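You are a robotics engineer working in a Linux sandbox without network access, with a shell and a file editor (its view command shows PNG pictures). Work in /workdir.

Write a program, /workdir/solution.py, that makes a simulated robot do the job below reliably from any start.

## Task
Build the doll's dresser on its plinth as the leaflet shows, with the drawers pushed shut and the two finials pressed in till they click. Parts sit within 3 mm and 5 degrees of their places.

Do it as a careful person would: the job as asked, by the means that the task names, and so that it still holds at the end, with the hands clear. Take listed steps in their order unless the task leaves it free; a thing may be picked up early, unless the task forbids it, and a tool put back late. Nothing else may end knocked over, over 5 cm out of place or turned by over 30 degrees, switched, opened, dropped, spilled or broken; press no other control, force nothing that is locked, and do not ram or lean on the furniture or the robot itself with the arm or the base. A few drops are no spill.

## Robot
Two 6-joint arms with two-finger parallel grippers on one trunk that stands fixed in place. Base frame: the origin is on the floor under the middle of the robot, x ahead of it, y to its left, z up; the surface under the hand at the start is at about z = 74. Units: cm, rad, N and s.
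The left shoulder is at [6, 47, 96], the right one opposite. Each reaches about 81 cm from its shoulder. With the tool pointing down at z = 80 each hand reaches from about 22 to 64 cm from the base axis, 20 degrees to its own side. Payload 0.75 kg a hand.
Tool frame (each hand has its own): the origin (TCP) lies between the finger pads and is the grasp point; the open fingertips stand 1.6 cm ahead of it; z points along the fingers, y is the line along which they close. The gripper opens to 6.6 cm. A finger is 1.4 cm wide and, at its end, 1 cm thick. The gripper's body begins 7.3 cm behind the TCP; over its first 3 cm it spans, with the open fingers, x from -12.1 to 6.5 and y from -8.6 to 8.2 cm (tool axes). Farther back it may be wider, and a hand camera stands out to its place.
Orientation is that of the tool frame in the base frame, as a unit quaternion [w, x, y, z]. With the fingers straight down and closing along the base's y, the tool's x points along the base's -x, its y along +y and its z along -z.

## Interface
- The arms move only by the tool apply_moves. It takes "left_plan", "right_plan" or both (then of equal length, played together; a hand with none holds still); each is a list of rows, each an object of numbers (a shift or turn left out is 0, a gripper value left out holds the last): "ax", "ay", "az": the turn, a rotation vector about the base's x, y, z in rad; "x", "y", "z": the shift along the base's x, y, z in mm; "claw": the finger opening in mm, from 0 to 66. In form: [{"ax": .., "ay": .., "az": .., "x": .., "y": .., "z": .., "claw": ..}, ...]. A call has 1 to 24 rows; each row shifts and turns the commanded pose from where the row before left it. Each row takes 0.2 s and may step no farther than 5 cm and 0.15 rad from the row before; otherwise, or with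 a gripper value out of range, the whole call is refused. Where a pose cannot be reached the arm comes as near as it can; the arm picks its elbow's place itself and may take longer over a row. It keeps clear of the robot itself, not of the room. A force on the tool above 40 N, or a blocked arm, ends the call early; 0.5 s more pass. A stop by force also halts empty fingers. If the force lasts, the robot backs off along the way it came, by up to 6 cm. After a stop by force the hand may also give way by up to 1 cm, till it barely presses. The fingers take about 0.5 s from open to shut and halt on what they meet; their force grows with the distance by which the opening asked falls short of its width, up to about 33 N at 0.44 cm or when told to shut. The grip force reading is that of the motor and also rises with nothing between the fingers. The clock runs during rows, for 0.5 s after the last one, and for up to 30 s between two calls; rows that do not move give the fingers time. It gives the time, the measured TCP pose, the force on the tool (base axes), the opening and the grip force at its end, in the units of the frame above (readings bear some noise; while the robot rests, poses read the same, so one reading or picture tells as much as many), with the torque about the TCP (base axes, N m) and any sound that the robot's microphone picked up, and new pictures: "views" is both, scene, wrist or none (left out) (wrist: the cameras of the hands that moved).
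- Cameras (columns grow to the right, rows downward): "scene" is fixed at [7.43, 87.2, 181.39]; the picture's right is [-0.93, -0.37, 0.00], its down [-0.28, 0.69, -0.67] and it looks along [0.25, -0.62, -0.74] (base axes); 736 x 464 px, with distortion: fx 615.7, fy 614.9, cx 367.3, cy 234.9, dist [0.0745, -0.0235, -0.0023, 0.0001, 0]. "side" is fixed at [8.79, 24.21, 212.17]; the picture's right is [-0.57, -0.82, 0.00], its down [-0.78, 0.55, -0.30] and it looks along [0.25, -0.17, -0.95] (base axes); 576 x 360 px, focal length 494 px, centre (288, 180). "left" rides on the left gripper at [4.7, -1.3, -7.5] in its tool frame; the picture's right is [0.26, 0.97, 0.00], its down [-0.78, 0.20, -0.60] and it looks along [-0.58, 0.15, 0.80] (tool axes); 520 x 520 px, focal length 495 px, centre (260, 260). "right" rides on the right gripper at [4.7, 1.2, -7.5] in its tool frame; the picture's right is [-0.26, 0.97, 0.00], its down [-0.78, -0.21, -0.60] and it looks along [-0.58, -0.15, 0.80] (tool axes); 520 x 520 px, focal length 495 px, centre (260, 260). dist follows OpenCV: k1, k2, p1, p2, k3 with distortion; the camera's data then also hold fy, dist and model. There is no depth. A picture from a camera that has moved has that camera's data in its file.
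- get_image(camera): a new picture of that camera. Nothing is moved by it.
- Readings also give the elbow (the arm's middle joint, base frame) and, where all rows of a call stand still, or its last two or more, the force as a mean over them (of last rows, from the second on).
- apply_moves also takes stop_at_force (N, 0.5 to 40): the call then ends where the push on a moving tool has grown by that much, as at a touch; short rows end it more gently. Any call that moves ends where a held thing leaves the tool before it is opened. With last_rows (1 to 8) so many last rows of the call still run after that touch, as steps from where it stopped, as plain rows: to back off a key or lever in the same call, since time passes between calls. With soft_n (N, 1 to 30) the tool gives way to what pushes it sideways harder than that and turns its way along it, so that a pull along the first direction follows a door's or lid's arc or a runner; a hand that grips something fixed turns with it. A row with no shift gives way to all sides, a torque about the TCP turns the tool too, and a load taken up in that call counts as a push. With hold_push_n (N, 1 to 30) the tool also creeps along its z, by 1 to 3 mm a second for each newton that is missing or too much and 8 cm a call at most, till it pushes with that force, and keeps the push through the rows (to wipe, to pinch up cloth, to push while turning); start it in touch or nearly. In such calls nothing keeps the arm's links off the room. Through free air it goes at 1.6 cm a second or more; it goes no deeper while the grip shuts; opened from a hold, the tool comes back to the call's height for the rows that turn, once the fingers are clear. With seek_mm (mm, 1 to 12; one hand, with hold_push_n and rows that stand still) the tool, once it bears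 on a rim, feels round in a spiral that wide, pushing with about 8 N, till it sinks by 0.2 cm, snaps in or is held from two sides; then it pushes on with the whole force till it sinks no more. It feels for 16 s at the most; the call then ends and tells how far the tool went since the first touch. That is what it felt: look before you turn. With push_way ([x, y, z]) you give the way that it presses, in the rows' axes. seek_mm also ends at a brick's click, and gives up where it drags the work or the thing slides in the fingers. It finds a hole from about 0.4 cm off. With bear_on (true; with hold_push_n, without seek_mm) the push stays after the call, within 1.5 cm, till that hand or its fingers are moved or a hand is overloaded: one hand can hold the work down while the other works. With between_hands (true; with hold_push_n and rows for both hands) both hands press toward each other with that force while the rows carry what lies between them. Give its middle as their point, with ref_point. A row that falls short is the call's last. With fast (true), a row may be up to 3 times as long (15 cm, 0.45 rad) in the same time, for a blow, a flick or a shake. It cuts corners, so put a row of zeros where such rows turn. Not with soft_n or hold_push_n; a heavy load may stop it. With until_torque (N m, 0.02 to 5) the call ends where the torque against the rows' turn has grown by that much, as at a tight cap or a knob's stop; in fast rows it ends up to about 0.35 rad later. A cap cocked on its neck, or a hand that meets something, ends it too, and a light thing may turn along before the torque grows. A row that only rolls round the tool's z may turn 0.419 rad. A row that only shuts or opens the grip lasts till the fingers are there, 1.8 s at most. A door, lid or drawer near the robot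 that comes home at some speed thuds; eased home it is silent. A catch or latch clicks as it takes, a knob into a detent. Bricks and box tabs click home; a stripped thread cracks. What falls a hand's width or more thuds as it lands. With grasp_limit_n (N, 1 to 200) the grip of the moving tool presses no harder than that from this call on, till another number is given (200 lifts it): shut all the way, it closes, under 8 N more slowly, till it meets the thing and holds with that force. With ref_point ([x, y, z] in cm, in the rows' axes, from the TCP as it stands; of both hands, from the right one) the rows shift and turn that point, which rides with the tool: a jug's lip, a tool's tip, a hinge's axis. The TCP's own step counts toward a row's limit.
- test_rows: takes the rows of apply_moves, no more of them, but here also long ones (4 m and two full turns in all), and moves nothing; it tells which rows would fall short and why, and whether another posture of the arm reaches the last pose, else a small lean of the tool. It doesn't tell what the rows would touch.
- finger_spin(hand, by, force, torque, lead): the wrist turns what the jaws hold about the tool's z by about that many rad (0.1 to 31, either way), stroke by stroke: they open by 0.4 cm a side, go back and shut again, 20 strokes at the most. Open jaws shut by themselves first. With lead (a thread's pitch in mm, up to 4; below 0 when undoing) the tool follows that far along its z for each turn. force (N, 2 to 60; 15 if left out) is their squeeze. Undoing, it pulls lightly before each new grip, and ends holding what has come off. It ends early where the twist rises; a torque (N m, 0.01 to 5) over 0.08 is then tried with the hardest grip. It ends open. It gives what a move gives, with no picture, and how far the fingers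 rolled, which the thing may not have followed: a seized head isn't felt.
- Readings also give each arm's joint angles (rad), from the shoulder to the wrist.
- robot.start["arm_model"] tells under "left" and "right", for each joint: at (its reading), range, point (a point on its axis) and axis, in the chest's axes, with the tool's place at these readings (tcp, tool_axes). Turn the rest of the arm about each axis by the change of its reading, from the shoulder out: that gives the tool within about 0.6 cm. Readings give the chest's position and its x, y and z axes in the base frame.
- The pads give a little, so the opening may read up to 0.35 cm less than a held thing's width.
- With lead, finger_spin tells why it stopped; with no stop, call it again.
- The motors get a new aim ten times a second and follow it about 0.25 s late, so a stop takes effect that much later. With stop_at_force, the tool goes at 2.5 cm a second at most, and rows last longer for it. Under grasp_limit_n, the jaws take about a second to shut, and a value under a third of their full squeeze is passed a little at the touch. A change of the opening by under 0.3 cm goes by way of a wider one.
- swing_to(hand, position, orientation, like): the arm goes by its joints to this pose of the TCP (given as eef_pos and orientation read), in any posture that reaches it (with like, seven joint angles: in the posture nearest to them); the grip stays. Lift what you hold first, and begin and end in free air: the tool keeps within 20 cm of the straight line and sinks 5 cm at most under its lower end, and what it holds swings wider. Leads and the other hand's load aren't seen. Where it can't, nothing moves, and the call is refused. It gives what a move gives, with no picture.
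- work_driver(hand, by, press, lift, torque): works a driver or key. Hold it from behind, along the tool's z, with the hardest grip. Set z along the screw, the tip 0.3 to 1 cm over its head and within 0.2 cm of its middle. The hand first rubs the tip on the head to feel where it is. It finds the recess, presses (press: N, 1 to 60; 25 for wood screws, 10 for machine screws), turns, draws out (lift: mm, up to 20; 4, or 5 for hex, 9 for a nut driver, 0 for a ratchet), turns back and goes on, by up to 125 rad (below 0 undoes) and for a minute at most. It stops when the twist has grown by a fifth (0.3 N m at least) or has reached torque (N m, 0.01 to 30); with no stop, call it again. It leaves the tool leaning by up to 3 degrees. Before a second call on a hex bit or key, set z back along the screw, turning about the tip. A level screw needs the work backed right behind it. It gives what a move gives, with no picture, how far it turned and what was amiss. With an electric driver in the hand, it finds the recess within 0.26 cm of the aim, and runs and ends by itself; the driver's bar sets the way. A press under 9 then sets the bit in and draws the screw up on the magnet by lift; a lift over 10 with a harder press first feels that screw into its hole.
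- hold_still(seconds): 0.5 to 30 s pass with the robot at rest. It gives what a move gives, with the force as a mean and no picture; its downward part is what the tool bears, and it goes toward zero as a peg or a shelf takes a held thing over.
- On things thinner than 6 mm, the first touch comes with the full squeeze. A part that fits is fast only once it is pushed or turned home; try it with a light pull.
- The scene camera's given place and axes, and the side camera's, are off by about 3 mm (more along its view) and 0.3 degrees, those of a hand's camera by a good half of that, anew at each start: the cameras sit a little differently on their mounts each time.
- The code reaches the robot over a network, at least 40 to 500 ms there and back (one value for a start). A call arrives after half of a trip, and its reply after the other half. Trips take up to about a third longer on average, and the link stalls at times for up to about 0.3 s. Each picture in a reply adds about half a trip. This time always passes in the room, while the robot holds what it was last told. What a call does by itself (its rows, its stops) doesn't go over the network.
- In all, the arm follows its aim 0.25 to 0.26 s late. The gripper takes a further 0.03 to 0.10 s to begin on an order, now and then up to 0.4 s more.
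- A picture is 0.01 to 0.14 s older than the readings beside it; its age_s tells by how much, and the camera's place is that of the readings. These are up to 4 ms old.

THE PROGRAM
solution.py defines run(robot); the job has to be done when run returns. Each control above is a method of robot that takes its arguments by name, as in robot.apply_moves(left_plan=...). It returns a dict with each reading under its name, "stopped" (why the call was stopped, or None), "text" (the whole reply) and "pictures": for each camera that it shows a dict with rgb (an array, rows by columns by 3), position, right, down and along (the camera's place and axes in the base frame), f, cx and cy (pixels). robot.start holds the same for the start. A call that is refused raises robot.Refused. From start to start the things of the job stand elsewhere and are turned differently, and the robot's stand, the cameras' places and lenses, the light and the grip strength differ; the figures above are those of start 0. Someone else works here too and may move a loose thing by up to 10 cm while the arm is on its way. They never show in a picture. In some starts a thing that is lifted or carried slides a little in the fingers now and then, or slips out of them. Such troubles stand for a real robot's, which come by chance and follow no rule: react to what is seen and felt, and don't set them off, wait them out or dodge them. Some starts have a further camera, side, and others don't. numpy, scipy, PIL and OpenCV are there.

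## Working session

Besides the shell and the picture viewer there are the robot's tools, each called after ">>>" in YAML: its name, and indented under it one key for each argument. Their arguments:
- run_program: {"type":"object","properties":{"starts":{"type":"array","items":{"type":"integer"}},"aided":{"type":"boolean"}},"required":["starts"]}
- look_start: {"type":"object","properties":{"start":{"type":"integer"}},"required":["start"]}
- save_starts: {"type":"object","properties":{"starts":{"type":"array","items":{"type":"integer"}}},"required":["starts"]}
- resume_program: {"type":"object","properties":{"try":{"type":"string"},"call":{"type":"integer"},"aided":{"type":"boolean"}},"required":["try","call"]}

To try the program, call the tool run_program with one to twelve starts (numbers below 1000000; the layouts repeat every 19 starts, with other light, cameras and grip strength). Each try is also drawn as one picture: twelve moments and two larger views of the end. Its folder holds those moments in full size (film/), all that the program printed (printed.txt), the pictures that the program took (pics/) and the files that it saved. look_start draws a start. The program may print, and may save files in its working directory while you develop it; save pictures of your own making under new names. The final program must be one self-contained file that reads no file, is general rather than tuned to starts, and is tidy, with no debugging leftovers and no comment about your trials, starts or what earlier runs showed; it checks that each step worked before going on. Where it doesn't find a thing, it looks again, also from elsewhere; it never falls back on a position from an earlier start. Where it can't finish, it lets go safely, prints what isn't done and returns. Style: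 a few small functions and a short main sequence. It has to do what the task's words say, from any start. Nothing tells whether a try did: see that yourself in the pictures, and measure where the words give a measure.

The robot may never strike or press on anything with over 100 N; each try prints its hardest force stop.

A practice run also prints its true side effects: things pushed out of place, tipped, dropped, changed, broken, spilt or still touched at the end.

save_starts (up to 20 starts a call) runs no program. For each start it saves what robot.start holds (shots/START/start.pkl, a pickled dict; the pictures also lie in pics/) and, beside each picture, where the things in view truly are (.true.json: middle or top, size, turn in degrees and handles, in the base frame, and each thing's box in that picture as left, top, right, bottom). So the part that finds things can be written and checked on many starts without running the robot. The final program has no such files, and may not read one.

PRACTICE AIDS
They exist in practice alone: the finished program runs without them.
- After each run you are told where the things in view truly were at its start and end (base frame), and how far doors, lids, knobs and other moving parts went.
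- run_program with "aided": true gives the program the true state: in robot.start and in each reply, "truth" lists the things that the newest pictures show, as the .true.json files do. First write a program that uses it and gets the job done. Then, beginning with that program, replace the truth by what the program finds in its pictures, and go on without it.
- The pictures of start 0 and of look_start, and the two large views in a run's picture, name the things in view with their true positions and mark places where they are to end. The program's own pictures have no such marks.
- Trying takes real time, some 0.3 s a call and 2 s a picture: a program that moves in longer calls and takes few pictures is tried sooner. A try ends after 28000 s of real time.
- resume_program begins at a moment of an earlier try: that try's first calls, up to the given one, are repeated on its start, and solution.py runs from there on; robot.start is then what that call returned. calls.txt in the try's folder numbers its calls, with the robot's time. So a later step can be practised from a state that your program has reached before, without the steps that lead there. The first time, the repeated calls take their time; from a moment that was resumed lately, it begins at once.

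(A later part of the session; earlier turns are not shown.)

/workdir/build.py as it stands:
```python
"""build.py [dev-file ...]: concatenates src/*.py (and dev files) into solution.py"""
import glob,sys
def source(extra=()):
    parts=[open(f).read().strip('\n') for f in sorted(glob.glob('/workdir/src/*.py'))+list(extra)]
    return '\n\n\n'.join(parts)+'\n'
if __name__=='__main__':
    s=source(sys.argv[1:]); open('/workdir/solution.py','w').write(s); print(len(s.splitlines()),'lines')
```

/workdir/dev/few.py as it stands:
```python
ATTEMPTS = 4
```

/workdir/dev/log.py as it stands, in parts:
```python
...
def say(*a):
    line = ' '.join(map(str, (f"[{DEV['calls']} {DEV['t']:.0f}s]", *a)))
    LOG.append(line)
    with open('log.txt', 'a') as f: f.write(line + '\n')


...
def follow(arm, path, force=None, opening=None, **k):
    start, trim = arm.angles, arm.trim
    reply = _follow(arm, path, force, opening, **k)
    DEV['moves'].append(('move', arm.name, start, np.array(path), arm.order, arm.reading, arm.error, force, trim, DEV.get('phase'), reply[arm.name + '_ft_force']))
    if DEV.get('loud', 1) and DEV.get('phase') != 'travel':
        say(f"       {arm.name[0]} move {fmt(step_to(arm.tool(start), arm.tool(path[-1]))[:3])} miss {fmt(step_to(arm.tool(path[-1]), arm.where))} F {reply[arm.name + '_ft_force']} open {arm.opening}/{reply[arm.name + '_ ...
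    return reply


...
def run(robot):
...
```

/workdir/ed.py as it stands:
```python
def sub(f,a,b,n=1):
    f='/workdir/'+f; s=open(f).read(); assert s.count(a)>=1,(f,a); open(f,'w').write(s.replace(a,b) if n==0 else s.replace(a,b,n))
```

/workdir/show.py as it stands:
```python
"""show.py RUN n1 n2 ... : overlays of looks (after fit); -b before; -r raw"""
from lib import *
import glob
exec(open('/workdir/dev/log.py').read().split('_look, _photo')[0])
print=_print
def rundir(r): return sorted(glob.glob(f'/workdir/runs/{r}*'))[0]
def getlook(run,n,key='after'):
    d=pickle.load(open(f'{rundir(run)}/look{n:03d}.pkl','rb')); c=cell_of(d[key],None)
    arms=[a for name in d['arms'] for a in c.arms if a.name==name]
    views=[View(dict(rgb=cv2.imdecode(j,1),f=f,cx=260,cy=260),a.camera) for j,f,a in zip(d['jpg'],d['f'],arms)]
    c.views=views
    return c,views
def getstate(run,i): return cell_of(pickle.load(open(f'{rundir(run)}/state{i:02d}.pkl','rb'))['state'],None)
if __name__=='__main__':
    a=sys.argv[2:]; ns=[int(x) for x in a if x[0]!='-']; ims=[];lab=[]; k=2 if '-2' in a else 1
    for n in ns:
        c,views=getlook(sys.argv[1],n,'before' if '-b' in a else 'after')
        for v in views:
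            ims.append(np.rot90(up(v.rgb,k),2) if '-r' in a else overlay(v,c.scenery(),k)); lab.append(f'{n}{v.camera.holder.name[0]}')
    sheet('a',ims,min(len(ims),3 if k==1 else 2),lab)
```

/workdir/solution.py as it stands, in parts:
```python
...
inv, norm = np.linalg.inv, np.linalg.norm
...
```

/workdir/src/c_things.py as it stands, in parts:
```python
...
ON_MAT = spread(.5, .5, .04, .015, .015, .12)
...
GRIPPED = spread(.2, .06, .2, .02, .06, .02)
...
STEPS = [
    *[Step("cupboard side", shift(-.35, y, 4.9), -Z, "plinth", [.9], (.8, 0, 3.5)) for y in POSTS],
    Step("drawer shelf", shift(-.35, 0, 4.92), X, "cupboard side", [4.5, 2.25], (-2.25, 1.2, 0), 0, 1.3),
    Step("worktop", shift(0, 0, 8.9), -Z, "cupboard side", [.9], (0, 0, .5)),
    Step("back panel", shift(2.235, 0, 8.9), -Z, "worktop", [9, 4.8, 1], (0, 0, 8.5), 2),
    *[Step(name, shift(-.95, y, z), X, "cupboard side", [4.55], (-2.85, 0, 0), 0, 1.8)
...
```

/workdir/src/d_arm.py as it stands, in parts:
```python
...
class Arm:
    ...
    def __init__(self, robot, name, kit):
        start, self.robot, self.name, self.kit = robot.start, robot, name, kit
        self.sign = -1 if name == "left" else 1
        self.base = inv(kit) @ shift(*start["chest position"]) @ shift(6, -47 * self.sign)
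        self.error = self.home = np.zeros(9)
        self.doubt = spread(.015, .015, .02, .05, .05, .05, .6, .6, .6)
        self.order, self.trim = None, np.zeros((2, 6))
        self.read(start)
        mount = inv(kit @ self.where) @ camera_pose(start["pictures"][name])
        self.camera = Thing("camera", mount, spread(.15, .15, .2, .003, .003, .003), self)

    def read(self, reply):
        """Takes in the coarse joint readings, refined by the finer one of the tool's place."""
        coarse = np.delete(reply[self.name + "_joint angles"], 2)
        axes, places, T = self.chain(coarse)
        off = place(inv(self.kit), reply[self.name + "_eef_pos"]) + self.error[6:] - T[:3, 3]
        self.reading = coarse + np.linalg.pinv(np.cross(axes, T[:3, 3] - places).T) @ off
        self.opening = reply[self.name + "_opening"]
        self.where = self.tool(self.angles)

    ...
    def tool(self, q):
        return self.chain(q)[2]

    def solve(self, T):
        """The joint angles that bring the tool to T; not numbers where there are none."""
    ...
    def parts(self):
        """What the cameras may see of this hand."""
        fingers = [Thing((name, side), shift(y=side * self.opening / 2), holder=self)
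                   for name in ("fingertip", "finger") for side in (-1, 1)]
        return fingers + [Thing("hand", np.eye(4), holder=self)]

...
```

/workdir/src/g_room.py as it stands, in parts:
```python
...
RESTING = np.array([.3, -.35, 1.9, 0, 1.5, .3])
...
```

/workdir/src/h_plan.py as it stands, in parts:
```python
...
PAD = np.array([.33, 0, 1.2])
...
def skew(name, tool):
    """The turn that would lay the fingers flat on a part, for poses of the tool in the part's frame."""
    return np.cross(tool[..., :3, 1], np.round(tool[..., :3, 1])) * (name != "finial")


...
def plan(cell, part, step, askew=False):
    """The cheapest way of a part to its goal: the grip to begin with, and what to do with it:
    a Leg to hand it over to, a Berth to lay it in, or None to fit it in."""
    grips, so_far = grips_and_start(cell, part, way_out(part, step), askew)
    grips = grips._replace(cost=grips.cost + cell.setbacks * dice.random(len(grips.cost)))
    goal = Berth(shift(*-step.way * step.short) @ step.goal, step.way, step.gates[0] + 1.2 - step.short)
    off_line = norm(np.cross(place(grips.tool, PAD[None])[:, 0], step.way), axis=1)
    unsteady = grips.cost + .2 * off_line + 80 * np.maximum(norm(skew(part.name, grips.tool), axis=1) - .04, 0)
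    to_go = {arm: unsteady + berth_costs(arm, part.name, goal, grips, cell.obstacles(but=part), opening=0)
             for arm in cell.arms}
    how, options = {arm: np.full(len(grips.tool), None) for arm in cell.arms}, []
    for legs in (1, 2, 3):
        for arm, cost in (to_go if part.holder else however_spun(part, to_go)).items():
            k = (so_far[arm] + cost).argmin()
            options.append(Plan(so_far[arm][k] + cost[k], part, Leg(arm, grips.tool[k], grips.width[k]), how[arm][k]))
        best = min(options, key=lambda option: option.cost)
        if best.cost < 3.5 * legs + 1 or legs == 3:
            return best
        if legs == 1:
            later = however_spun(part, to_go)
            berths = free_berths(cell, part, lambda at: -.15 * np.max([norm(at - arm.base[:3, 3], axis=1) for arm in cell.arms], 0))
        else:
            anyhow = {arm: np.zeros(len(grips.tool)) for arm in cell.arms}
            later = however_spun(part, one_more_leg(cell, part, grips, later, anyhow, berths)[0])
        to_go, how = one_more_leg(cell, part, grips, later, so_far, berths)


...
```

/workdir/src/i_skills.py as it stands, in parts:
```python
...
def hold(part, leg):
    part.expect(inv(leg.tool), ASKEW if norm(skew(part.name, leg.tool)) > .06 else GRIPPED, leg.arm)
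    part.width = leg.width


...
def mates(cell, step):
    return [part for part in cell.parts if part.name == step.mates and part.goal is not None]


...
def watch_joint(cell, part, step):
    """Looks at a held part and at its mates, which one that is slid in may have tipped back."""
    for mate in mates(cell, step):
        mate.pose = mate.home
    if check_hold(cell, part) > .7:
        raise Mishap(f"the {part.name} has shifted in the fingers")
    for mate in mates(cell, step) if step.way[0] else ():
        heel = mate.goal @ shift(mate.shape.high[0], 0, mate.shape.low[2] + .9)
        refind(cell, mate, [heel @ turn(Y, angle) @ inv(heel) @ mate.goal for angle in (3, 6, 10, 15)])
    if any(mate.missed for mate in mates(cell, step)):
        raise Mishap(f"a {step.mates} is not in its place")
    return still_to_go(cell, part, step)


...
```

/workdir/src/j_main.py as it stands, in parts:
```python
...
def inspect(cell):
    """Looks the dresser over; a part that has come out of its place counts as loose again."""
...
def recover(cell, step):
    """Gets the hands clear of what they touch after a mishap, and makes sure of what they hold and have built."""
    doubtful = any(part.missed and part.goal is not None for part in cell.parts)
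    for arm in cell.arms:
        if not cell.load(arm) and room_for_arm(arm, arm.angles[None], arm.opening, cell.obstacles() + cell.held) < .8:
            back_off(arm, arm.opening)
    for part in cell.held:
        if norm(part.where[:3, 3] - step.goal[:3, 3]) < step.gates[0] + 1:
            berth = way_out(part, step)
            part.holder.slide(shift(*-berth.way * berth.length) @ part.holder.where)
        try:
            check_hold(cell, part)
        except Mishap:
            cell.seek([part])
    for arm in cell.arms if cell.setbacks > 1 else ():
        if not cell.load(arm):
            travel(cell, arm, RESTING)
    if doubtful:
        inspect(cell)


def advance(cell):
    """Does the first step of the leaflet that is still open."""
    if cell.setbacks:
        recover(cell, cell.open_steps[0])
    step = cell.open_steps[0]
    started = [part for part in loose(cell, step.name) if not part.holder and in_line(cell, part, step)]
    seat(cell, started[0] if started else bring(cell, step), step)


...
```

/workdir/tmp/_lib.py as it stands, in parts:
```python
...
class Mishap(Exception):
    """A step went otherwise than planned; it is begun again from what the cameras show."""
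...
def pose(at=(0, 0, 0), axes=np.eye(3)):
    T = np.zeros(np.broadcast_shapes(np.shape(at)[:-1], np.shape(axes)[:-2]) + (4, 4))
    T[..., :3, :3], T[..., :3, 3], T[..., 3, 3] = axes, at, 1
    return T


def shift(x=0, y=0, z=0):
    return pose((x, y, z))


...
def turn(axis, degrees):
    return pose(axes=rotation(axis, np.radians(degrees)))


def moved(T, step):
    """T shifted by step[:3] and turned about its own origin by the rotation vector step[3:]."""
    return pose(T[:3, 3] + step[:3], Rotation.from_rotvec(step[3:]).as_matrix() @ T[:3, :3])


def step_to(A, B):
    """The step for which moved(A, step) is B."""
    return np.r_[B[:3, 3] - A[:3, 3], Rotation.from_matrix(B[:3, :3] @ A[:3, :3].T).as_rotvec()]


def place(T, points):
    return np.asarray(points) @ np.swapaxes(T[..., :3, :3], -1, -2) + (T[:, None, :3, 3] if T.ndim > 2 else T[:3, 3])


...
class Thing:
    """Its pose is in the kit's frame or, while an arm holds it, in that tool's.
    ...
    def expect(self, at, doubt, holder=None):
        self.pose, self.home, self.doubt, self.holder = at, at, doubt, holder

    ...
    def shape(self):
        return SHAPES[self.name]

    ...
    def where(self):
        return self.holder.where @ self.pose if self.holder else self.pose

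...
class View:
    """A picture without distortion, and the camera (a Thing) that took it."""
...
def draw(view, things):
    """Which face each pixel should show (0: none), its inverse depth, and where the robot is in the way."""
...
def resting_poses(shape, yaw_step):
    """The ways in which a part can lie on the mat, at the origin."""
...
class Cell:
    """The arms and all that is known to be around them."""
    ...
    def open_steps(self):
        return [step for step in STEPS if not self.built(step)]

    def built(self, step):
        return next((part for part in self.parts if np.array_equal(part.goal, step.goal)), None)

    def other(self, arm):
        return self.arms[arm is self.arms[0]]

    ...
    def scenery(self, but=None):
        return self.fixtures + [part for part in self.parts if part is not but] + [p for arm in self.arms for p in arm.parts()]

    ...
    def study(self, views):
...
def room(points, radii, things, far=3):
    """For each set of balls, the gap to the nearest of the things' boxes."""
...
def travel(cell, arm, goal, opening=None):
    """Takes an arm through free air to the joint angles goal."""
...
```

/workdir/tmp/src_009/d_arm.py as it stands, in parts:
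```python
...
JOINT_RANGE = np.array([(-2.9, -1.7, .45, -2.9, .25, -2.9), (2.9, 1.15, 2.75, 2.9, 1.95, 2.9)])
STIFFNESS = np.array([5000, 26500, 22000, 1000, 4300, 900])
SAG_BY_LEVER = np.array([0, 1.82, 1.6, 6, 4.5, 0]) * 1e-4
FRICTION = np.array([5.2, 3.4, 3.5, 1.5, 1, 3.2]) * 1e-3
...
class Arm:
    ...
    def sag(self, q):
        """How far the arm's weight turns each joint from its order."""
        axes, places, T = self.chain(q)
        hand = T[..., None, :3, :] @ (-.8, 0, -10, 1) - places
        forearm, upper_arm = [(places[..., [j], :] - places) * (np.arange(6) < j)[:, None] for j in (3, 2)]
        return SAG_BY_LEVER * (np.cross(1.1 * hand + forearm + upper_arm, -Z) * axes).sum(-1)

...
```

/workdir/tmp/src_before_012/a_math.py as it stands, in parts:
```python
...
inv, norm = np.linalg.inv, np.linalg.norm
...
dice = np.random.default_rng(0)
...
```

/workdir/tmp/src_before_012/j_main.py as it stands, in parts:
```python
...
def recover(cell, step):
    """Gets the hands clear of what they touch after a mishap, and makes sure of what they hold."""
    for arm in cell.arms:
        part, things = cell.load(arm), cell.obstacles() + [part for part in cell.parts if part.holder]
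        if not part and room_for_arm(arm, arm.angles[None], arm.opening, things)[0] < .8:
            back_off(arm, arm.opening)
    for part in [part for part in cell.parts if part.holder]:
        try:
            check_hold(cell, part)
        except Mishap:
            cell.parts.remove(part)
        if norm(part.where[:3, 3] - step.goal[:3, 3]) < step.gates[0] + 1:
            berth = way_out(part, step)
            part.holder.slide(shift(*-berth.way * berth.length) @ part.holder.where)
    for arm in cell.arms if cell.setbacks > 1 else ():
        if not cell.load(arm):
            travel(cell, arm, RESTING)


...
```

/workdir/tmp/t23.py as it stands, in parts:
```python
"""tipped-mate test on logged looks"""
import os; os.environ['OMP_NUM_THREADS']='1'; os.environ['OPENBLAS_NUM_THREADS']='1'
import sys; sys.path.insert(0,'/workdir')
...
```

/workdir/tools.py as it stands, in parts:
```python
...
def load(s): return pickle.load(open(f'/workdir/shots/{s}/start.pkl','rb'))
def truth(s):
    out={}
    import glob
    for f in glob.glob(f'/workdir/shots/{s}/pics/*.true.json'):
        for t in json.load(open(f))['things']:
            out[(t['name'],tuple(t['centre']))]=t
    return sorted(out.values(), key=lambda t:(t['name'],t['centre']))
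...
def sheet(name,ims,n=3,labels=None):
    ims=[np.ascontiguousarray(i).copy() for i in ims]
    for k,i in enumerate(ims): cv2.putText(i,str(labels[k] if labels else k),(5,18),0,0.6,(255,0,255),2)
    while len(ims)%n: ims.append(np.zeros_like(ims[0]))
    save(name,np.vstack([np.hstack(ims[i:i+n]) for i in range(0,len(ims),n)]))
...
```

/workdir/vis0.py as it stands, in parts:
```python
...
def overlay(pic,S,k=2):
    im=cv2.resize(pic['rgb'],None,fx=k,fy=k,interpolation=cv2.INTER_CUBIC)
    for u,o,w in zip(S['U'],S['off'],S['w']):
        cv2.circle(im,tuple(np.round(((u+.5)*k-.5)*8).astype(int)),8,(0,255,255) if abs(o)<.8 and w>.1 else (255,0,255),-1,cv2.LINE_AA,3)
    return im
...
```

```bash
cd /workdir && cat > tmp/t24.py <<'E'
import sys; sys.path.insert(0,'/workdir')
from show import *
ims=[];lab=[]
for n in map(int,sys.argv[2:]):
    c,views=getlook(sys.argv[1],n,'before'); c.study(views)
    for v in views: ims.append(overlay(v,c.scenery(),1)); lab.append(f'{n}{v.camera.holder.name[0]}')
sheet('a',ims,min(len(ims),2),lab)
E
python3 tmp/t24.py 010_start0 25 26; grep -n "look2[3-7]" -A4 runs/010_start0/log.txt | grep -v ' move ' | cut -c1-200
```

```text
114:[119 221s]  look23 l +0.6 +0.7 -1.1|+0.1 -0.2 +0.1 r +0.9 +1.3 +1.5|+0.3 -0.1 +0.0 all 1095/1267
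115-[119 221s]      drawer shelf 380/420 togo 5.66 off -56.1 +0.6 -0.1|+0.1 -0.4 +0.4 changed +0.5 -0.1 +0.2|+0.2 -0.1 -0.0 true-est -0.3 +0.3 -0.1 yaw 0 tilt 0
118:[123 225s]  look24 l -0.2 -0.7 +1.2|-0.1 -0.1 +0.0 r -0.1 +0.5 +0.2|+0.1 -0.1 +0.0 all 1047/1289 MISSED cupboard side 13/68
119-[123 225s]      drawer shelf 302/346 togo 3.95 off -39.3 -0.3 +1.2|-0.1 -0.4 +0.3 changed -0.1 +0.1 +0.2|-0.0 -0.1 +0.0 true-est -0.3 +0.2 -0.3 yaw 0 tilt 0
122:[127 230s]  look25 l -0.4 +0.9 -1.0|+0.2 +0.1 -0.0 r -0.3 +0.8 +0.2|+0.1 -0.0 +0.0 all 920/1318 MISSED cupboard side 27/131 MISSED cupboard side 10/125
123-[127 230s]      drawer shelf 164/205 togo 1.99 off -19.5 -0.4 +1.0|+0.1 +0.4 -0.3 changed +0.5 -0.2 -0.5|-0.1 +0.0 -0.0 true-est -0.2 -0.1 -0.2 yaw 0 tilt 0
124-[127 230s]         mate cupboard side [-0.35 -6.2   4.9 ] 46/57 off +0.3 -1.0 +0.1|+1.4 +0.5 +0.3 true-est +0.2 +0.0 +0.9 yaw 0 tilt 2
126:[130 233s]  look26 l +0.0 -0.8 +0.2|-0.2 -0.1 -0.1 r +0.1 -0.0 +0.1|+0.0 +0.0 -0.0 all 1060/1438 MISSED cupboard side 29/173
127-[130 233s]      drawer shelf 131/182 togo 0.01 off +0.3 -1.5 +0.2|+0.2 -0.6 -0.0 changed +0.3 -0.2 -0.1|+0.5 -0.6 +0.0 true-est -0.0 +1.1 -0.6 yaw 0 tilt 0
128-[130 233s]         mate cupboard side [-0.35  6.2   4.9 ] 29/173 off +0.7 +1.8 +1.2|-2.1 -0.3 +0.4 true-est +0.8 -1.8 -1.2 yaw 0 tilt 1
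129-[130 233s] let_go 
--
133:[135 239s]  look27 l +0.1 +0.7 +0.4|+0.2 -0.1 -0.0 r -0.2 +0.4 +0.0|+0.0 -0.0 +0.0 all 1319/1615
134-[135 239s]      drawer shelf 205/214 togo 0.02 off -0.1 +0.1 -0.2|-0.1 +0.1 +0.0 changed -0.5 +1.0 -0.7|-0.3 +0.7 +0.1 true-est +0.4 +0.2 +0.0 yaw 0 tilt 0
135-[135 239s] === STEP 4 worktop
136-[135 239s] take worktop at [  5.19 -18.19   1.3 ] right w5.8 at [ 0.  -4.   0.2] z[ 0.    0.77 -0.64] cam[0.  0.6 0.8]
137-[138 249s]  look28 r -0.7 -1.7 -0.5|-0.1 -0.1 -0.0 all 655/897
```

View /workdir/tmp/a.png

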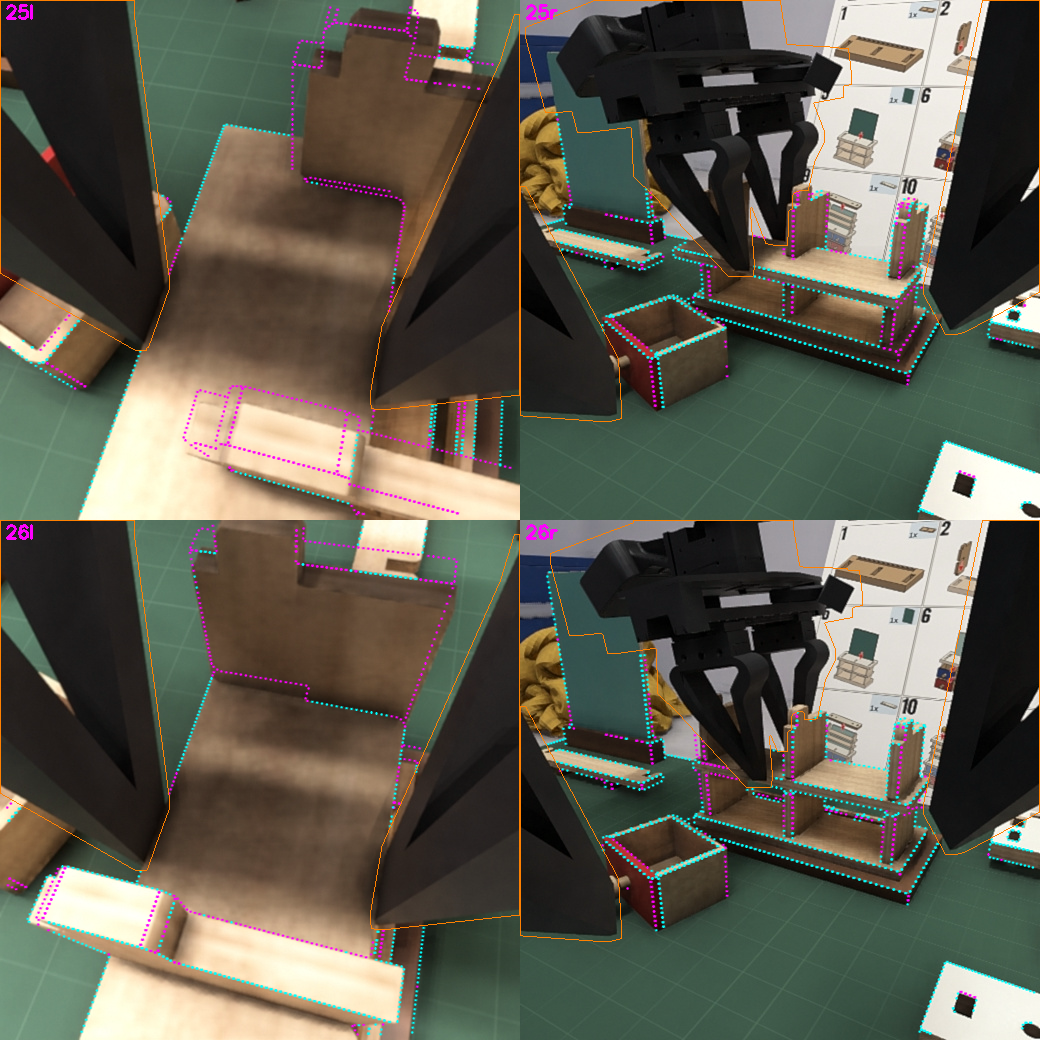

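```bash
cd /workdir && python3 - <<'E'
from ed import sub
sub('src/i_skills.py','''    if any(mate.missed for mate in mates(cell, step)):
        raise Mishap(f"a {step.mates} is not in its place")''','''    if all(mate.missed for mate in mates(cell, step)):
        raise Mishap(f"the {step.mates} is not in its place")''')
sub('src/j_main.py','''    """Gets the hands clear of what they touch after a mishap, and makes sure of what they hold and have built."""
    doubtful = any(part.missed and part.goal is not None for part in cell.parts)
''','''    """Gets the hands clear of what they touch after a mishap, and makes sure of what they hold."""
''')
sub('src/j_main.py','''            travel(cell, arm, RESTING)
    if doubtful:
        inspect(cell)
''','''            travel(cell, arm, RESTING)
''')
sub('src/j_main.py','''        recover(cell, cell.open_steps[0])
    step = cell.open_steps[0]
''','''        recover(cell, cell.open_steps[0])
    if any(part.missed and part.goal is not None for part in cell.parts):
        inspect(cell)
    step = cell.open_steps[0]
''')
E
grep -c . runs/010_start*/log.txt; grep -h "MISSED" runs/010_start*/log.txt | sed 's/.*all [0-9/]*//' | tr 'M' '\n' | sed 's/ [0-9]*\/[0-9]* *//' | sort | uniq -c | sort -rn
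python3 tmp/t2.py 0 1 2 3 4 6 7 18 2>&1 | cut -c1-230
```

```text
runs/010_start0/log.txt:174
runs/010_start2/log.txt:147
runs/010_start4/log.txt:466
runs/010_start7/log.txt:205
     18  
      8 ISSED cupboard side
      6 ISSED back panel
      4 ISSED rack side
      2 ISSED plate shelf
      1 ISSED red drawer
      1 ISSED blue drawer
0 3 drawer shelf  4.8 R[4.5 @0,-3.2,.3 z0,.3,-10] >down [-17.   2.] up[0. 0. 1.]> L[4.5 @0,1.5,.3 z0,-.2,-10] (1s)
0 9 blue drawer   3.4 R[5.5 @-.6,0,.5 z.2,0,-10] >down [-17.  -4.] up[0. 0. 1.]> L[5.5 @-1.2,0,.5 z.5,0,-.9] (3s)
0 12 plate shelf   4.2 R[2.4 @0,-5.0,.3 z0,.7,-.7] >hand> L[0.6 @-.7,0,0 z10,-.2,0] (1s)
0 13 plate shelf   3.7 L[2.4 @0,5.0,0 z0,-.4,-.9] >hand> R[0.6 @-.6,0,0 z.9,.5,0] (1s)
1 3 drawer shelf  4.7 R[4.5 @0,-5.1,.3 z0,.7,-.7] >hand> L[4.5 @0,1.5,.3 z0,-.4,-.9] (1s)
1 7 red drawer    3.4 L[5.5 @.6,0,.5 z0,0,-1.0] >down [-8. 13.] up[0. 0. 1.]> L[5.5 @-1.2,0,.5 z.6,0,-.8] (3s)
1 9 blue drawer   3.4 L[5.5 @.6,0,.5 z0,0,-1.0] >down [-17.  -4.] up[0. 0. 1.]> L[5.5 @-1.2,0,.5 z.5,0,-.9] (4s)
1 12 plate shelf   4.2 R[2.4 @0,-5.0,.3 z0,.7,-.7] >hand> L[0.6 @-.7,0,0 z10,-.2,0] (1s)
1 13 plate shelf   3.7 L[2.4 @0,5.0,.3 z0,-.5,-.9] >hand> R[0.6 @-.7,0,0 z.9,.4,0] (1s)
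2 12 plate shelf   4.2 R[2.4 @0,-5.0,.3 z0,.7,-.7] >hand> L[0.6 @-.7,0,0 z10,-.2,0] (1s)
2 13 plate shelf   3.7 L[2.4 @0,5.0,.3 z0,-.6,-.8] >hand> R[0.6 @-.6,0,0 z10,.3,0] (1s)
3 3 drawer shelf  5.0 R[4.5 @0,-5.1,.3 z0,.7,-.7] >hand> L[4.5 @0,1.5,.3 z0,-.4,-.9] (1s)
3 4 worktop       4.3 R[5.8 @0,-6.0,.2 z0,.7,-.7] >hand> L[5.8 @0,0,.2 z0,-.8,-.6] (1s)
3 7 red drawer    3.4 L[5.5 @.6,0,.5 z0,0,-1.0] >down [-17.   2.] up[0. 0. 1.]> L[5.5 @-1.2,0,.5 z.5,0,-.9] (3s)
3 8 blue drawer   3.4 R[5.5 @-.6,0,.5 z.4,0,-.9] >down [-17.  -4.] up[0. 0. 1.]> L[5.5 @-1.2,0,.5 z.5,0,-.9] (6s)
3 9 blue drawer   3.4 R[5.5 @-1.2,0,.5 z.5,0,-.9] >down [-17.  -4.] up[0. 0. 1.]> L[5.5 @-1.2,0,.5 z.5,0,-.9] (3s)
3 12 plate shelf   4.2 R[2.4 @0,-5.0,.3 z0,.7,-.7] >hand> L[0.6 @-.7,0,0 z10,-.2,0] (1s)
3 13 plate shelf   4.1 L[2.4 @0,5.0,0 z0,-.3,-10] >hand> R[0.6 @-.6,0,0 z.8,.6,0] (1s)
3 16 finial        4.5 R[1.4 @0,0,.5 z.9,0,-.5] >down [-17.  -7.] up[-1.  0.  0.]> L[1.4 @0,0,.5 z10,0,-.3] (3s)
4 8 blue drawer   3.4 R[5.5 @-1.2,0,.5 z.5,0,-.9] >down [-17.  -4.] up[0. 0. 1.]> L[5.5 @-1.2,0,.5 z.5,0,-.9] (6s)
4 9 blue drawer   3.4 R[5.5 @-1.2,0,.5 z.5,0,-.9] >down [-17.  -4.] up[0. 0. 1.]> L[5.5 @-1.2,0,.5 z.4,0,-.9] (3s)
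4 12 plate shelf   4.2 R[2.4 @0,-5.0,.3 z0,.7,-.7] >hand> L[0.6 @-.7,0,0 z10,-.2,0] (2s)
4 13 plate shelf   4.5 L[2.4 @0,5.0,0 z0,-.3,-10] >hand> R[0.6 @-.6,0,0 z.8,.6,0] (1s)
6 3 drawer shelf  5.2 R[4.5 @0,-5.1,.3 z0,.7,-.7] >hand> L[4.5 @0,1.5,.3 z0,-.4,-.9] (0s)
6 4 worktop       10.6 R[5.8 @0,-6.0,.2 z.3,.8,-.5] >hand> L[5.8 @0,0,.2 z0,-.7,-.7] (16s)
6 5 back panel    12.8 L[0.5 @0,-3.5,6.5 z.1,-.7,-.7] >hand> R[0.5 @0,-3.5,-3.0 z0,.9,-.5] >hand> L[0.5 @0,3.5,3.0 z0,-.7,-.7] (2s)
6 7 red drawer    3.4 L[5.5 @.6,0,.5 z0,0,-1.0] >down [-17.  -4.] up[0. 0. 1.]> L[5.5 @-1.2,0,.5 z.4,0,-.9] (3s)
6 8 blue drawer   3.6 R[5.5 @-1.2,0,.5 z.5,0,-.9] >down [-17.  -4.] up[-1.  0.  0.]> L[5.5 @-1.2,0,.5 z.5,0,-.9] (5s)
6 9 blue drawer   3.6 R[5.5 @-1.2,0,.5 z.5,0,-.9] >down [-17.  -4.] up[-1.  0.  0.]> L[5.5 @-1.2,0,.5 z.5,0,-.9] (3s)
6 10 rack side     7.0 L[0.6 @-.4,0,3.3 z.3,0,-10] >hand> R[0.6 @.4,0,-2.5 z-10,0,-.2] >hand> L[0.6 @-.4,0,3.3 z.5,0,-.9] (5s)
6 12 plate shelf   4.3 R[2.4 @0,-5.0,.3 z0,.6,-.8] >hand> L[0.6 @-.7,0,0 z10,-.2,0] (1s)
6 13 plate shelf   6.7 L[2.4 @0,0,0 z0,-.1,-10] >hand> R[2.4 @0,5.0,-.3 z0,-10,.3] >hand> L[0.6 @-.6,0,0 z10,.2,0] (2s)
6 15 finial        4.2 R[1.4 @0,0,.4 z.5,0,-.9] >down [-17.  -7.] up[1. 0. 0.]> L[1.4 @0,0,.4 z-10,0,-.3] (5s)
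6 16 finial        4.5 R[1.4 @0,0,.4 z.5,.2,-.9] >down [-17.  -7.] up[1. 0. 0.]> L[1.4 @0,0,.4 z-10,0,-.3] (3s)
7 3 drawer shelf  5.1 R[4.5 @0,-5.1,.3 z0,.7,-.7] >hand> L[4.5 @0,1.5,.3 z0,-.4,-.9] (1s)
7 7 red drawer    4.2 L[5.5 @-.6,0,.5 z0,0,-1.0] >down [-17.   5.] up[0. 0. 1.]> L[5.5 @-1.2,0,.5 z.4,0,-.9] (3s)
7 10 rack side     3.1 L[0.6 @-.4,0,3.3 z.9,0,-.5] (2s)
7 12 plate shelf   4.2 R[2.4 @0,-5.0,.3 z0,.6,-.8] >hand> L[0.6 @-.7,0,0 z10,-.2,0] (1s)
7 13 plate shelf   3.7 L[2.4 @0,5.0,.3 z0,-.6,-.8] >hand> R[0.6 @-.6,0,0 z10,.3,0] (1s)
18 3 drawer shelf  5.5 R[4.5 @0,-5.1,.3 z0,.7,-.7] >hand> L[4.5 @0,1.5,.3 z0,-.4,-.9] (1s)
18 4 worktop       8.2 R[5.8 @0,-6.0,.2 z.1,.7,-.7] >hand> L[5.8 @0,0,.2 z0,-.8,-.6] (24s)
18 5 back panel    11.9 L[0.5 @0,3.5,3.0 z.1,-.9,-.4] >hand> R[0.5 @0,0,-6.5 z0,-.2,10] >hand> L[0.5 @0,3.5,3.0 z0,-.9,-.4] (2s)
18 8 blue drawer   3.4 R[5.5 @-.6,0,.5 z.4,0,-.9] >down [-17.  -4.] up[-1.  0.  0.]> L[5.5 @-1.2,0,.5 z.9,0,-.5] (6s)
18 9 blue drawer   3.4 R[5.5 @-.6,0,.5 z.3,0,-10] >down [-17.  -4.] up[0. 0. 1.]> L[5.5 @-1.2,0,.5 z.3,0,-10] (3s)
18 12 plate shelf   4.2 R[2.4 @0,-5.0,.3 z0,.6,-.8] >hand> L[0.6 @-.7,0,0 z10,-.2,0] (1s)
18 13 plate shelf   4.0 L[2.4 @0,5.0,.3 z0,-.4,-.9] >hand> R[0.6 @-.6,0,0 z.9,.5,0] (1s)
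18 14 cornice       3.9 R[3.7 @0,-6.0,.2 z0,.7,-.7] >hand> L[3.7 @0,0,.1 z0,-.9,-.5] (1s)
18 16 finial        4.1 R[1.4 @0,0,.4 z.4,0,-.9] >down [-17.  -1.] up[1. 0. 0.]> L[1.4 @0,0,.4 z-10,0,-.3] (3s)
```

```bash
cd /workdir && python3 - <<'E'
from ed import sub
sub('src/h_plan.py','''    unsteady = grips.cost + .2 * off_line + 80 * np.maximum(norm(skew(part.name, grips.tool), axis=1) - .04, 0)
''','''    on_edges = (norm(skew(part.name, grips.tool), axis=1) > .06) & (grips.width > 2)
    unsteady = grips.cost + .2 * off_line + 8 * on_edges
''')
E
python3 tmp/t2.py 6 18 2>&1 | grep 'panel\|worktop' | cut -c1-230; python3 build.py dev/log.py dev/few.py; python3 -m pyflakes solution.py 2>&1 | head
```

```text
6 4 worktop       10.6 R[5.8 @0,-6.0,.2 z.3,.8,-.5] >hand> L[5.8 @0,0,.2 z0,-.7,-.7] (16s)
6 5 back panel    6.9 L[0.5 @0,-3.5,6.5 z.1,-.7,-.7] (1s)
18 4 worktop       8.2 R[5.8 @0,-6.0,.2 z.1,.7,-.7] >hand> L[5.8 @0,0,.2 z0,-.8,-.6] (23s)
18 5 back panel    4.8 L[0.5 @0,3.5,3.0 z.1,-.9,-.5] (2s)
2033 lines
python3.13: No module named pyflakes
```

```bash
cd /workdir && cat tools.py | head -40; cat > fake.py <<'E'
"""fake.py START [drop=K] [first=I]: runs the logged build on a purely kinematic stand-in (catches exceptions)"""
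import os,sys,shutil; os.environ['OMP_NUM_THREADS']='1'; os.environ['OPENBLAS_NUM_THREADS']='1'
sys.path.insert(0,'/workdir')
import build as _b
from tools import load,truth
ARGS=dict(a.split('=') for a in sys.argv[2:]); S=int(sys.argv[1])
START,TRUTH=load(S),truth(S)
src=_b.source(['/workdir/dev/log.py']); f=f'/workdir/tmp/_fake{S}.py'; open(f,'w').write(src)
out=f'/workdir/runs/fake{S}_start{S}'; shutil.rmtree(out,ignore_errors=True); os.makedirs(out); os.chdir(out)
exec(compile(src,f,'exec'))
cv2.setNumThreads(1)
OFF={0:(0,0),8:(0,0),11:(0,0),1:(-5,0),3:(0,5),15:(0,5),17:(0,5),4:(-5,10),6:(5,10),7:(0,-5),16:(0,-5),18:(5,0)}
o=OFF.get(S%19,(-5,-5)); O=np.array([54+o[0],7.5+o[1],76.5])
class Sim:
    class Refused(Exception): pass
    def __init__(s):
        s.start=START; s.kit=shift(*O); s.w=Cell(s,s.kit); s.t=0; s.grips=0; s.moves=0
        for t in TRUTH:
            if 'doll' in t['name']: s.w.parts.append(Thing(t['name'].replace('doll ',''),shift(*(np.array(t['centre'])-O+(0,0,.03)))@turn(Z,t['yaw']+90),ON_MAT))
        s.cmd={a.name:a.where for a in s.w.arms}; s.also={}
    def reply(s,extra=''):
        r=dict(t=s.t,stopped=None,text='t: 0'+extra)
        for a in s.w.arms:
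            r.update({a.name+'_joint angles':np.insert(a.reading,2,0).round(3),a.name+'_eef_pos':place(s.kit,a.where[:3,3]).round(2),a.name+'_opening':round(a.opening,2),a.name+'_ft_force':[0,0,0],a.name+'_grip_force':0})
        return r
    def put(s,a):
        q=a.solve(s.cmd[a.name])
        if not np.isfinite(q).all():
            old=JOINT_RANGE.copy(); JOINT_RANGE[:]+=[[-.2],[.2]]; q=a.solve(s.cmd[a.name]); JOINT_RANGE[:]=old
        a.reading=q+1.0*a.sag(q); a.where=a.tool(a.reading)
    def near(s,p):
        for step in STEPS:
            d=step_to(p.where,step.goal)[:3]
            if step.name==p.name and norm(np.cross(d,step.way))<.6 and -9<d@step.way<step.gates[0]: return step,d@step.way
        return None,0
    def fall(s,p,wild=False):
        step,d=s.near(p); T=p.where
        if step and not wild: p.expect(shift(-d*step.way[0])@step.goal,ON_MAT); return
        rests=list(resting_poses(p.shape,1)); R=max(rests,key=lambda R:np.trace(R[:3,:3].T@T[:3,:3]))
        p.expect(shift(*T[:2,3],0)@R,ON_MAT)
    def swing_to(s,hand,position,orientation,like):
        s.cmd[hand]=inv(s.kit)@pose(position,Rotation.from_quat(np.roll(orientation,-1)).as_matrix()); s.put(s.arm(hand)); return s.reply()
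    def arm(s,n): return s.w.arms[n=='right']
    def apply_moves(s,**k):
        (key,rows),=k.items(); a=s.arm(key[:-5]); extra=''; assert 1<=len(rows)<=24
        for r in rows:
            st=np.array([r.get(c,0) for c in ('x','y','z','ax','ay','az')])/(10,10,10,1,1,1); assert norm(st[:3])<=5 and norm(st[3:])<=.15
            s.cmd[a.name]=moved(s.cmd[a.name],st); s.put(a); s.t+=.2; p=s.w.load(a)
            if p:
                step,d=s.near(p)
                if step and d<0:
                    if d<-1.5 and p.name=='finial': extra='\nsound: a click'
                    a.reading=a.solve(shift(*step.way*d)@a.where); a.where=a.tool(a.reading)
            if 'claw' in r:
                c=r['claw']/10; assert 0<=c<=6.6
                if c>a.opening+.05:
                    s.also.pop(a.name,None)
                    if p and s.also: b=s.w.other(a); p.expect(inv(b.where)@p.where,GRIPPED,b); s.also={}
                    elif p: s.fall(p)
                    a.opening=c
                elif not p and a.name not in s.also:
                    was,a.opening=a.opening,c
                    for p in s.w.parts[1:] if c==0 and was>.3 else ():
                        if room(place(a.where,[PAD])[None],0,[p])[0]<.15 or 'drawer' in p.name and norm(place(a.where,PAD)-p.where[:3,3])<2:
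                            L=place(inv(a.where)@p.where,p.shape.points); L=L[(abs(L[:,0]-.33)<1)&(abs(L[:,2]-1.2)<1)]
                            a.opening=np.ptp(L[:,1])-.1; s.grips+=1; s.moves=0
                            if p.holder: s.also[a.name]=1
                            else: p.expect(inv(a.where)@p.where,GRIPPED,a)
            if a.opening==0:
                for p in s.w.parts:
                    step,d=s.near(p)
                    if step and not p.holder:
                        gap=place(p.where,step.spot)-place(a.where,(.33,0,1.7))
                        if norm(np.cross(gap,step.way))<.5 and -.5<gap@step.way<0: p.expect(shift(*step.way*min(d,-gap@step.way))@p.where,ON_MAT)
        s.moves+=1; s.t+=.7
        if str(s.grips) in ARGS.get('drop','').split(',') and s.moves==3 and s.w.load(a): say('FAKE DROP',s.w.load(a).name,s.w.load(a).where[:3,3]); p=s.w.load(a); p.expect(shift(*dice.uniform((-14,-8),(-9,8)),0)@pose(axes=p.where[:3,:3]),ON_MAT); s.fall(p,True); a.opening=0
        return s.reply(extra)
    def get_image(s,camera):
        if camera in('scene','side'): return dict(pictures=START['pictures'])
        a=s.arm(camera); pic=dict(rgb=np.zeros((1040,1040,3),np.uint8),f=990,cx=520,cy=520)
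        d=draw(View(pic,a.camera),s.w.scenery()); rgb=cv2.resize(np.nan_to_num(d.colours,nan=170).astype(np.uint8)[d.face],(520,520),interpolation=cv2.INTER_AREA)
        return dict(pictures={camera:dict(rgb=rgb,f=495,cx=260,cy=260)},t=s.t)
if 'steps' in ARGS: STEPS[:]=[STEPS[int(k)] for k in ARGS['steps'].split(',')]
run(Sim())
E
(timeout 570 python3 fake.py 0 > tmp/f0.txt 2>&1 &  timeout 570 python3 fake.py 6 > tmp/f6.txt 2>&1; wait); tail -20 tmp/f0.txt tmp/f6.txt | cut -c1-1200
```

```text
import pickle, json, numpy as np, cv2
from PIL import Image
def load(s): return pickle.load(open(f'/workdir/shots/{s}/start.pkl','rb'))
def truth(s):
    out={}
    import glob
    for f in glob.glob(f'/workdir/shots/{s}/pics/*.true.json'):
        for t in json.load(open(f))['things']:
            out[(t['name'],tuple(t['centre']))]=t
    return sorted(out.values(), key=lambda t:(t['name'],t['centre']))
def up(a,k): return cv2.resize(a,None,fx=k,fy=k,interpolation=cv2.INTER_CUBIC)
def save(n,a): Image.fromarray(a).save(f'/workdir/tmp/{n}.png')
def sheet(name,ims,n=3,labels=None):
    ims=[np.ascontiguousarray(i).copy() for i in ims]
    for k,i in enumerate(ims): cv2.putText(i,str(labels[k] if labels else k),(5,18),0,0.6,(255,0,255),2)
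    while len(ims)%n: ims.append(np.zeros_like(ims[0]))
    save(name,np.vstack([np.hstack(ims[i:i+n]) for i in range(0,len(ims),n)]))
def rectify(pic,C,o,u,v,ur,vr,k=100):
    """plane point o + a u + b v ; a to the right, b upward; ticks each 0.5 cm"""
    a=np.arange(ur[0],ur[1],1/k); b=np.arange(vr[1],vr[0],-1/k)
    P=np.array(o,float)+a[None,:,None]*np.array(u,float)+b[:,None,None]*np.array(v,float)
    P=(P-C[:3,3])@C[:3,:3]; U=(P[...,:2]/P[...,2:]*pic['f']+[pic['cx']-.5,pic['cy']-.5]).astype(np.float32)
    im=cv2.remap(pic['rgb'],U[...,0],U[...,1],cv2.INTER_CUBIC)
    for x in np.arange(np.ceil(ur[0]*2)/2,ur[1],.5):
        for y in np.arange(np.ceil(vr[0]*2)/2,vr[1],.5):
            cv2.drawMarker(im,(int(round((x-ur[0])*k)),int(round((vr[1]-y)*k))),(0,0,255) if (x%1==0 and y%1==0) else (0,200,255),cv2.MARKER_CROSS,9 if x or y else 25)
    return im
def hcat(ims):
    H=max(i.shape[0] for i in ims); return np.hstack([np.pad(i,((0,H-i.shape[0]),(0,6),(0,0))) for i in ims])tail: option used in invalid context -- 2
```

```bash
cd /workdir && for f in 0 6; do cat tmp/f$f.txt | tail -n 12 | cut -c1-1200; grep 'STEP\|MISHAP\|REFOUND\|inspect' runs/fake${f}_start$f/log.txt | cut -c1-160 | tail -n 30; done
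```

```text
[285 511s] real 90 cpu 90 step 0 | gain: the cupboard side is not in its joints. | Trying again: no cupboard side is to be seen. | Trying again: no cupboard side is to be seen. | Trying again: no cupboard side is to be seen. | Trying again: no cupboard side is to be seen. | Trying again: no cupboard side is to be seen. | Not done: cupboard side, cupboard side, cupboard side, drawer shelf, worktop, back panel, red drawer, red drawer, blue drawer, blue drawer, rack side, rack side, plate shelf, plate shelf, cornice, finial, finial.
[1 0s] === STEP 0 cupboard side
[38 64s]    MISHAP in seat the cupboard side is not in its joints
[94 164s]    MISHAP in seat the cupboard side is not in its joints
[151 271s]    MISHAP in seat the cupboard side is not in its joints
[289 525s] real 52 cpu 52 step 1 |  its joints. | Trying again: no cupboard side is to be seen. | Trying again: no cupboard side is to be seen. | Trying again: no cupboard side is to be seen. | Trying again: no cupboard side is to be seen. | Trying again: no cupboard side is to be seen. | Trying again: no cupboard side is to be seen. | Not done: cupboard side, cupboard side, drawer shelf, worktop, back panel, red drawer, red drawer, blue drawer, blue drawer, rack side, rack side, plate shelf, plate shelf, cornice, finial, finial.
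[1 0s] === STEP 0 cupboard side
[37 62s] === STEP 1 cupboard side
[71 124s]    MISHAP in seat the cupboard side is not in its joints
[128 223s]    MISHAP in seat the cupboard side is not in its joints
```

```bash
cd /workdir && head -n 48 runs/fake0_start0/log.txt | cut -c1-200
```

```text
[1 0s] === STEP 0 cupboard side
[1 0s] look_down_on -7 22
[4 4s]  look1 l +0.4 +0.6 -4.2|-0.0 -0.1 -0.0 all 822/834
[4 4s]      search ['blue drawer', 'red drawer'] -> ['red drawer [-7.71 21.49  1.53] [-0. -0. 27.]', 'red drawer [-9.53  4.2   1.53] [  0.   0. -19.]']
[4 4s] look_down_on -7 -24
[7 7s]  look2 r +2.2 +0.0 -4.6|+0.1 +0.1 +0.2 all 1067/1085
[7 7s]      search ['blue drawer'] -> ['blue drawer [-17.42 -30.82   1.52] [-0.  0.  0.]', 'blue drawer [ -8.45 -30.79   1.53] [-0.  0. -0.]']
[7 7s] take cupboard side at [-16.35  12.5    4.6 ] left w0.6 at [0.  0.  2.6] z[ 0.67  0.   -0.74] cam[0.7 0.  0.7]
[10 16s]  look3 l +2.5 -0.5 +0.8|-0.0 -0.4 +0.5 all 333/338
[10 16s]      cupboard side 89/91 at [-16.34  12.5    4.6 ] [0.1 0.  0.2] changed +0.1 -0.0 +0.0|+0.1 +0.0 +0.2
[11 18s]        l move +12.6 -1.8 -10.4 miss +2.9 -1.4 +0.2|-0.3 -0.1 +0.3 F [0, 0, 0] open 1.6/0 
[12 21s]        l move -2.9 +1.4 -0.2 miss +1.3 -0.5 -0.1|-0.1 -0.0 +0.1 F [0, 0, 0] open 1.6/0 
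[13 23s]        l move +8.7 +0.6 -11.0 miss +1.1 -0.5 -0.2|-0.1 -0.0 +0.1 F [0, 0, 0] open 1.6/0 
[15 28s]        l move -0.0 -0.0 +33.0 miss +0.7 -2.6 +6.6|-0.7 -0.5 -0.1 F [0, 0, 0] open 0.51/0 
[15 28s] fit_in cupboard side to [-0.35 -6.2   4.9 ]
[19 37s]  look4 l -0.7 -0.4 -0.4|-0.2 -0.1 -0.0 r -0.5 +3.3 +1.2|+0.5 +0.1 +0.3 all 1628/1645
[19 37s]      cupboard side 100/108 togo 1.30 off +0.3 +2.3 +13.0|-0.3 +0.8 +0.5 changed -1.2 -0.9 +0.8|-0.2 -0.5 -0.1
[20 39s]        l move -0.8 -2.4 -0.6 miss -4.9 -1.0 -8.5|+0.9 +0.4 -0.5 F [0, 0, 0] open 0.51/0 
[21 42s]        l move +4.9 +1.0 +8.5 miss +0.3 +2.3 -4.5|+0.5 +0.2 +0.1 F [0, 0, 0] open 0.51/0 
[22 45s]        l move -0.3 -2.3 +4.5 miss -1.4 -0.3 -2.4|+0.2 +0.1 -0.1 F [0, 0, 0] open 0.51/0 
[23 47s]        l move +1.4 +0.3 +2.4 miss +0.3 +0.9 -1.3|+0.1 +0.0 +0.1 F [0, 0, 0] open 0.51/0 
[24 49s]        l move -0.3 -0.9 -6.7 miss -4.3 -1.1 -4.5|-0.1 +1.0 +0.1 F [0, 0, 0] open 0.51/0 push 1.5
[26 49s]  look5 l -0.1 +0.0 +0.1|+0.0 +0.0 -0.0 r -0.0 +0.1 -0.0|-0.0 -0.0 +0.0 all 1632/1654
[26 49s]      cupboard side 97/106 togo -0.03 off -4.6 -0.9 -0.3|+0.3 +0.7 +0.0 changed +0.0 -0.2 +0.3|+0.2 +0.3 +0.2
[27 50s]        l move +4.2 +1.1 +0.2 miss -2.8 +2.9 +0.0|-0.3 +1.8 +0.9 F [0, 0, 0] open 0.51/0 push 3.0
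[29 50s]  look6 l -0.1 -0.0 +0.1|-0.0 +0.0 +0.0 r -0.0 +0.0 +0.0|-0.0 +0.0 -0.0 all 1643/1662
[29 50s]      cupboard side 95/103 togo -0.03 off -3.8 +2.9 -0.3|-0.2 +1.7 +0.9 changed -0.0 -0.0 +0.1|+0.0 +0.1 +0.1
[29 50s] let_go 
[31 54s]        l move -7.9 +0.1 +9.1 miss -1.9 -3.6 +15.9|-1.0 -0.8 -0.3 F [0, 0, 0] open 1.6/0 
[32 56s]        l move -15.3 +0.5 +17.2 miss -2.6 -2.8 +14.3|-0.9 -0.7 -0.2 F [0, 0, 0] open 1.6/0 
[32 56s] seat 
[34 56s]  look7 l -0.1 +0.2 -0.1|+0.1 -0.0 +0.0 r +0.0 +0.0 +0.0|-0.0 +0.0 -0.0 all 1618/1723 MISSED cupboard side 3/84
[34 56s]      cupboard side 3/84 togo 0.02 off -3.9 +2.9 +0.2|-0.1 +1.9 +0.7 changed +0.1 +0.1 +0.5|+0.1 +0.1 -0.1
[34 56s] view_dresser 
[38 64s]  look8 l +0.6 -0.2 +0.4|+0.1 +0.1 -0.0 r -0.1 -0.4 +0.3|-0.0 +0.0 +0.0 all 1532/1759 MISSED cupboard side 16/229
[38 64s]      cupboard side 16/229 togo 0.10 off -3.0 +2.1 +0.9|+0.5 +1.9 +2.1 changed +0.9 -0.9 +0.6|+0.7 +0.0 +1.4
[38 64s]      search ['cupboard side'] -> []
[38 64s]      search ['cupboard side'] -> []
[38 64s]    MISHAP in seat the cupboard side is not in its joints
[38 64s] PRINT Trying again: the cupboard side is not in its joints.
[38 64s] recover 
[38 64s] look_down_on -7 22
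[40 68s]  look9 l +0.0 +0.1 -0.6|+0.1 -0.1 -0.1 all 936/962
[40 68s]      search ['cupboard side'] -> []
[40 68s] look_down_on -7 -24
[42 71s]  look10 r +0.1 -0.2 -0.8|-0.0 -0.0 +0.1 all 1235/1249
[42 71s]      search ['cupboard side'] -> []
[42 71s] look_down_on -9 3
```

```bash
cd /workdir && python3 - <<'E'
from ed import sub
sub('fake.py','''cv2.setNumThreads(1)
''','''cv2.setNumThreads(1); FRICTION*=0; SAG_BY_LEVER*=0; STIFFNESS*=30
''')
sub('fake.py','if d<-1.5 and p.name','if d<-.03 and p.name')
E
python3 show.py fake0 8 9 10 11 -r
```

```text
(no output)
```

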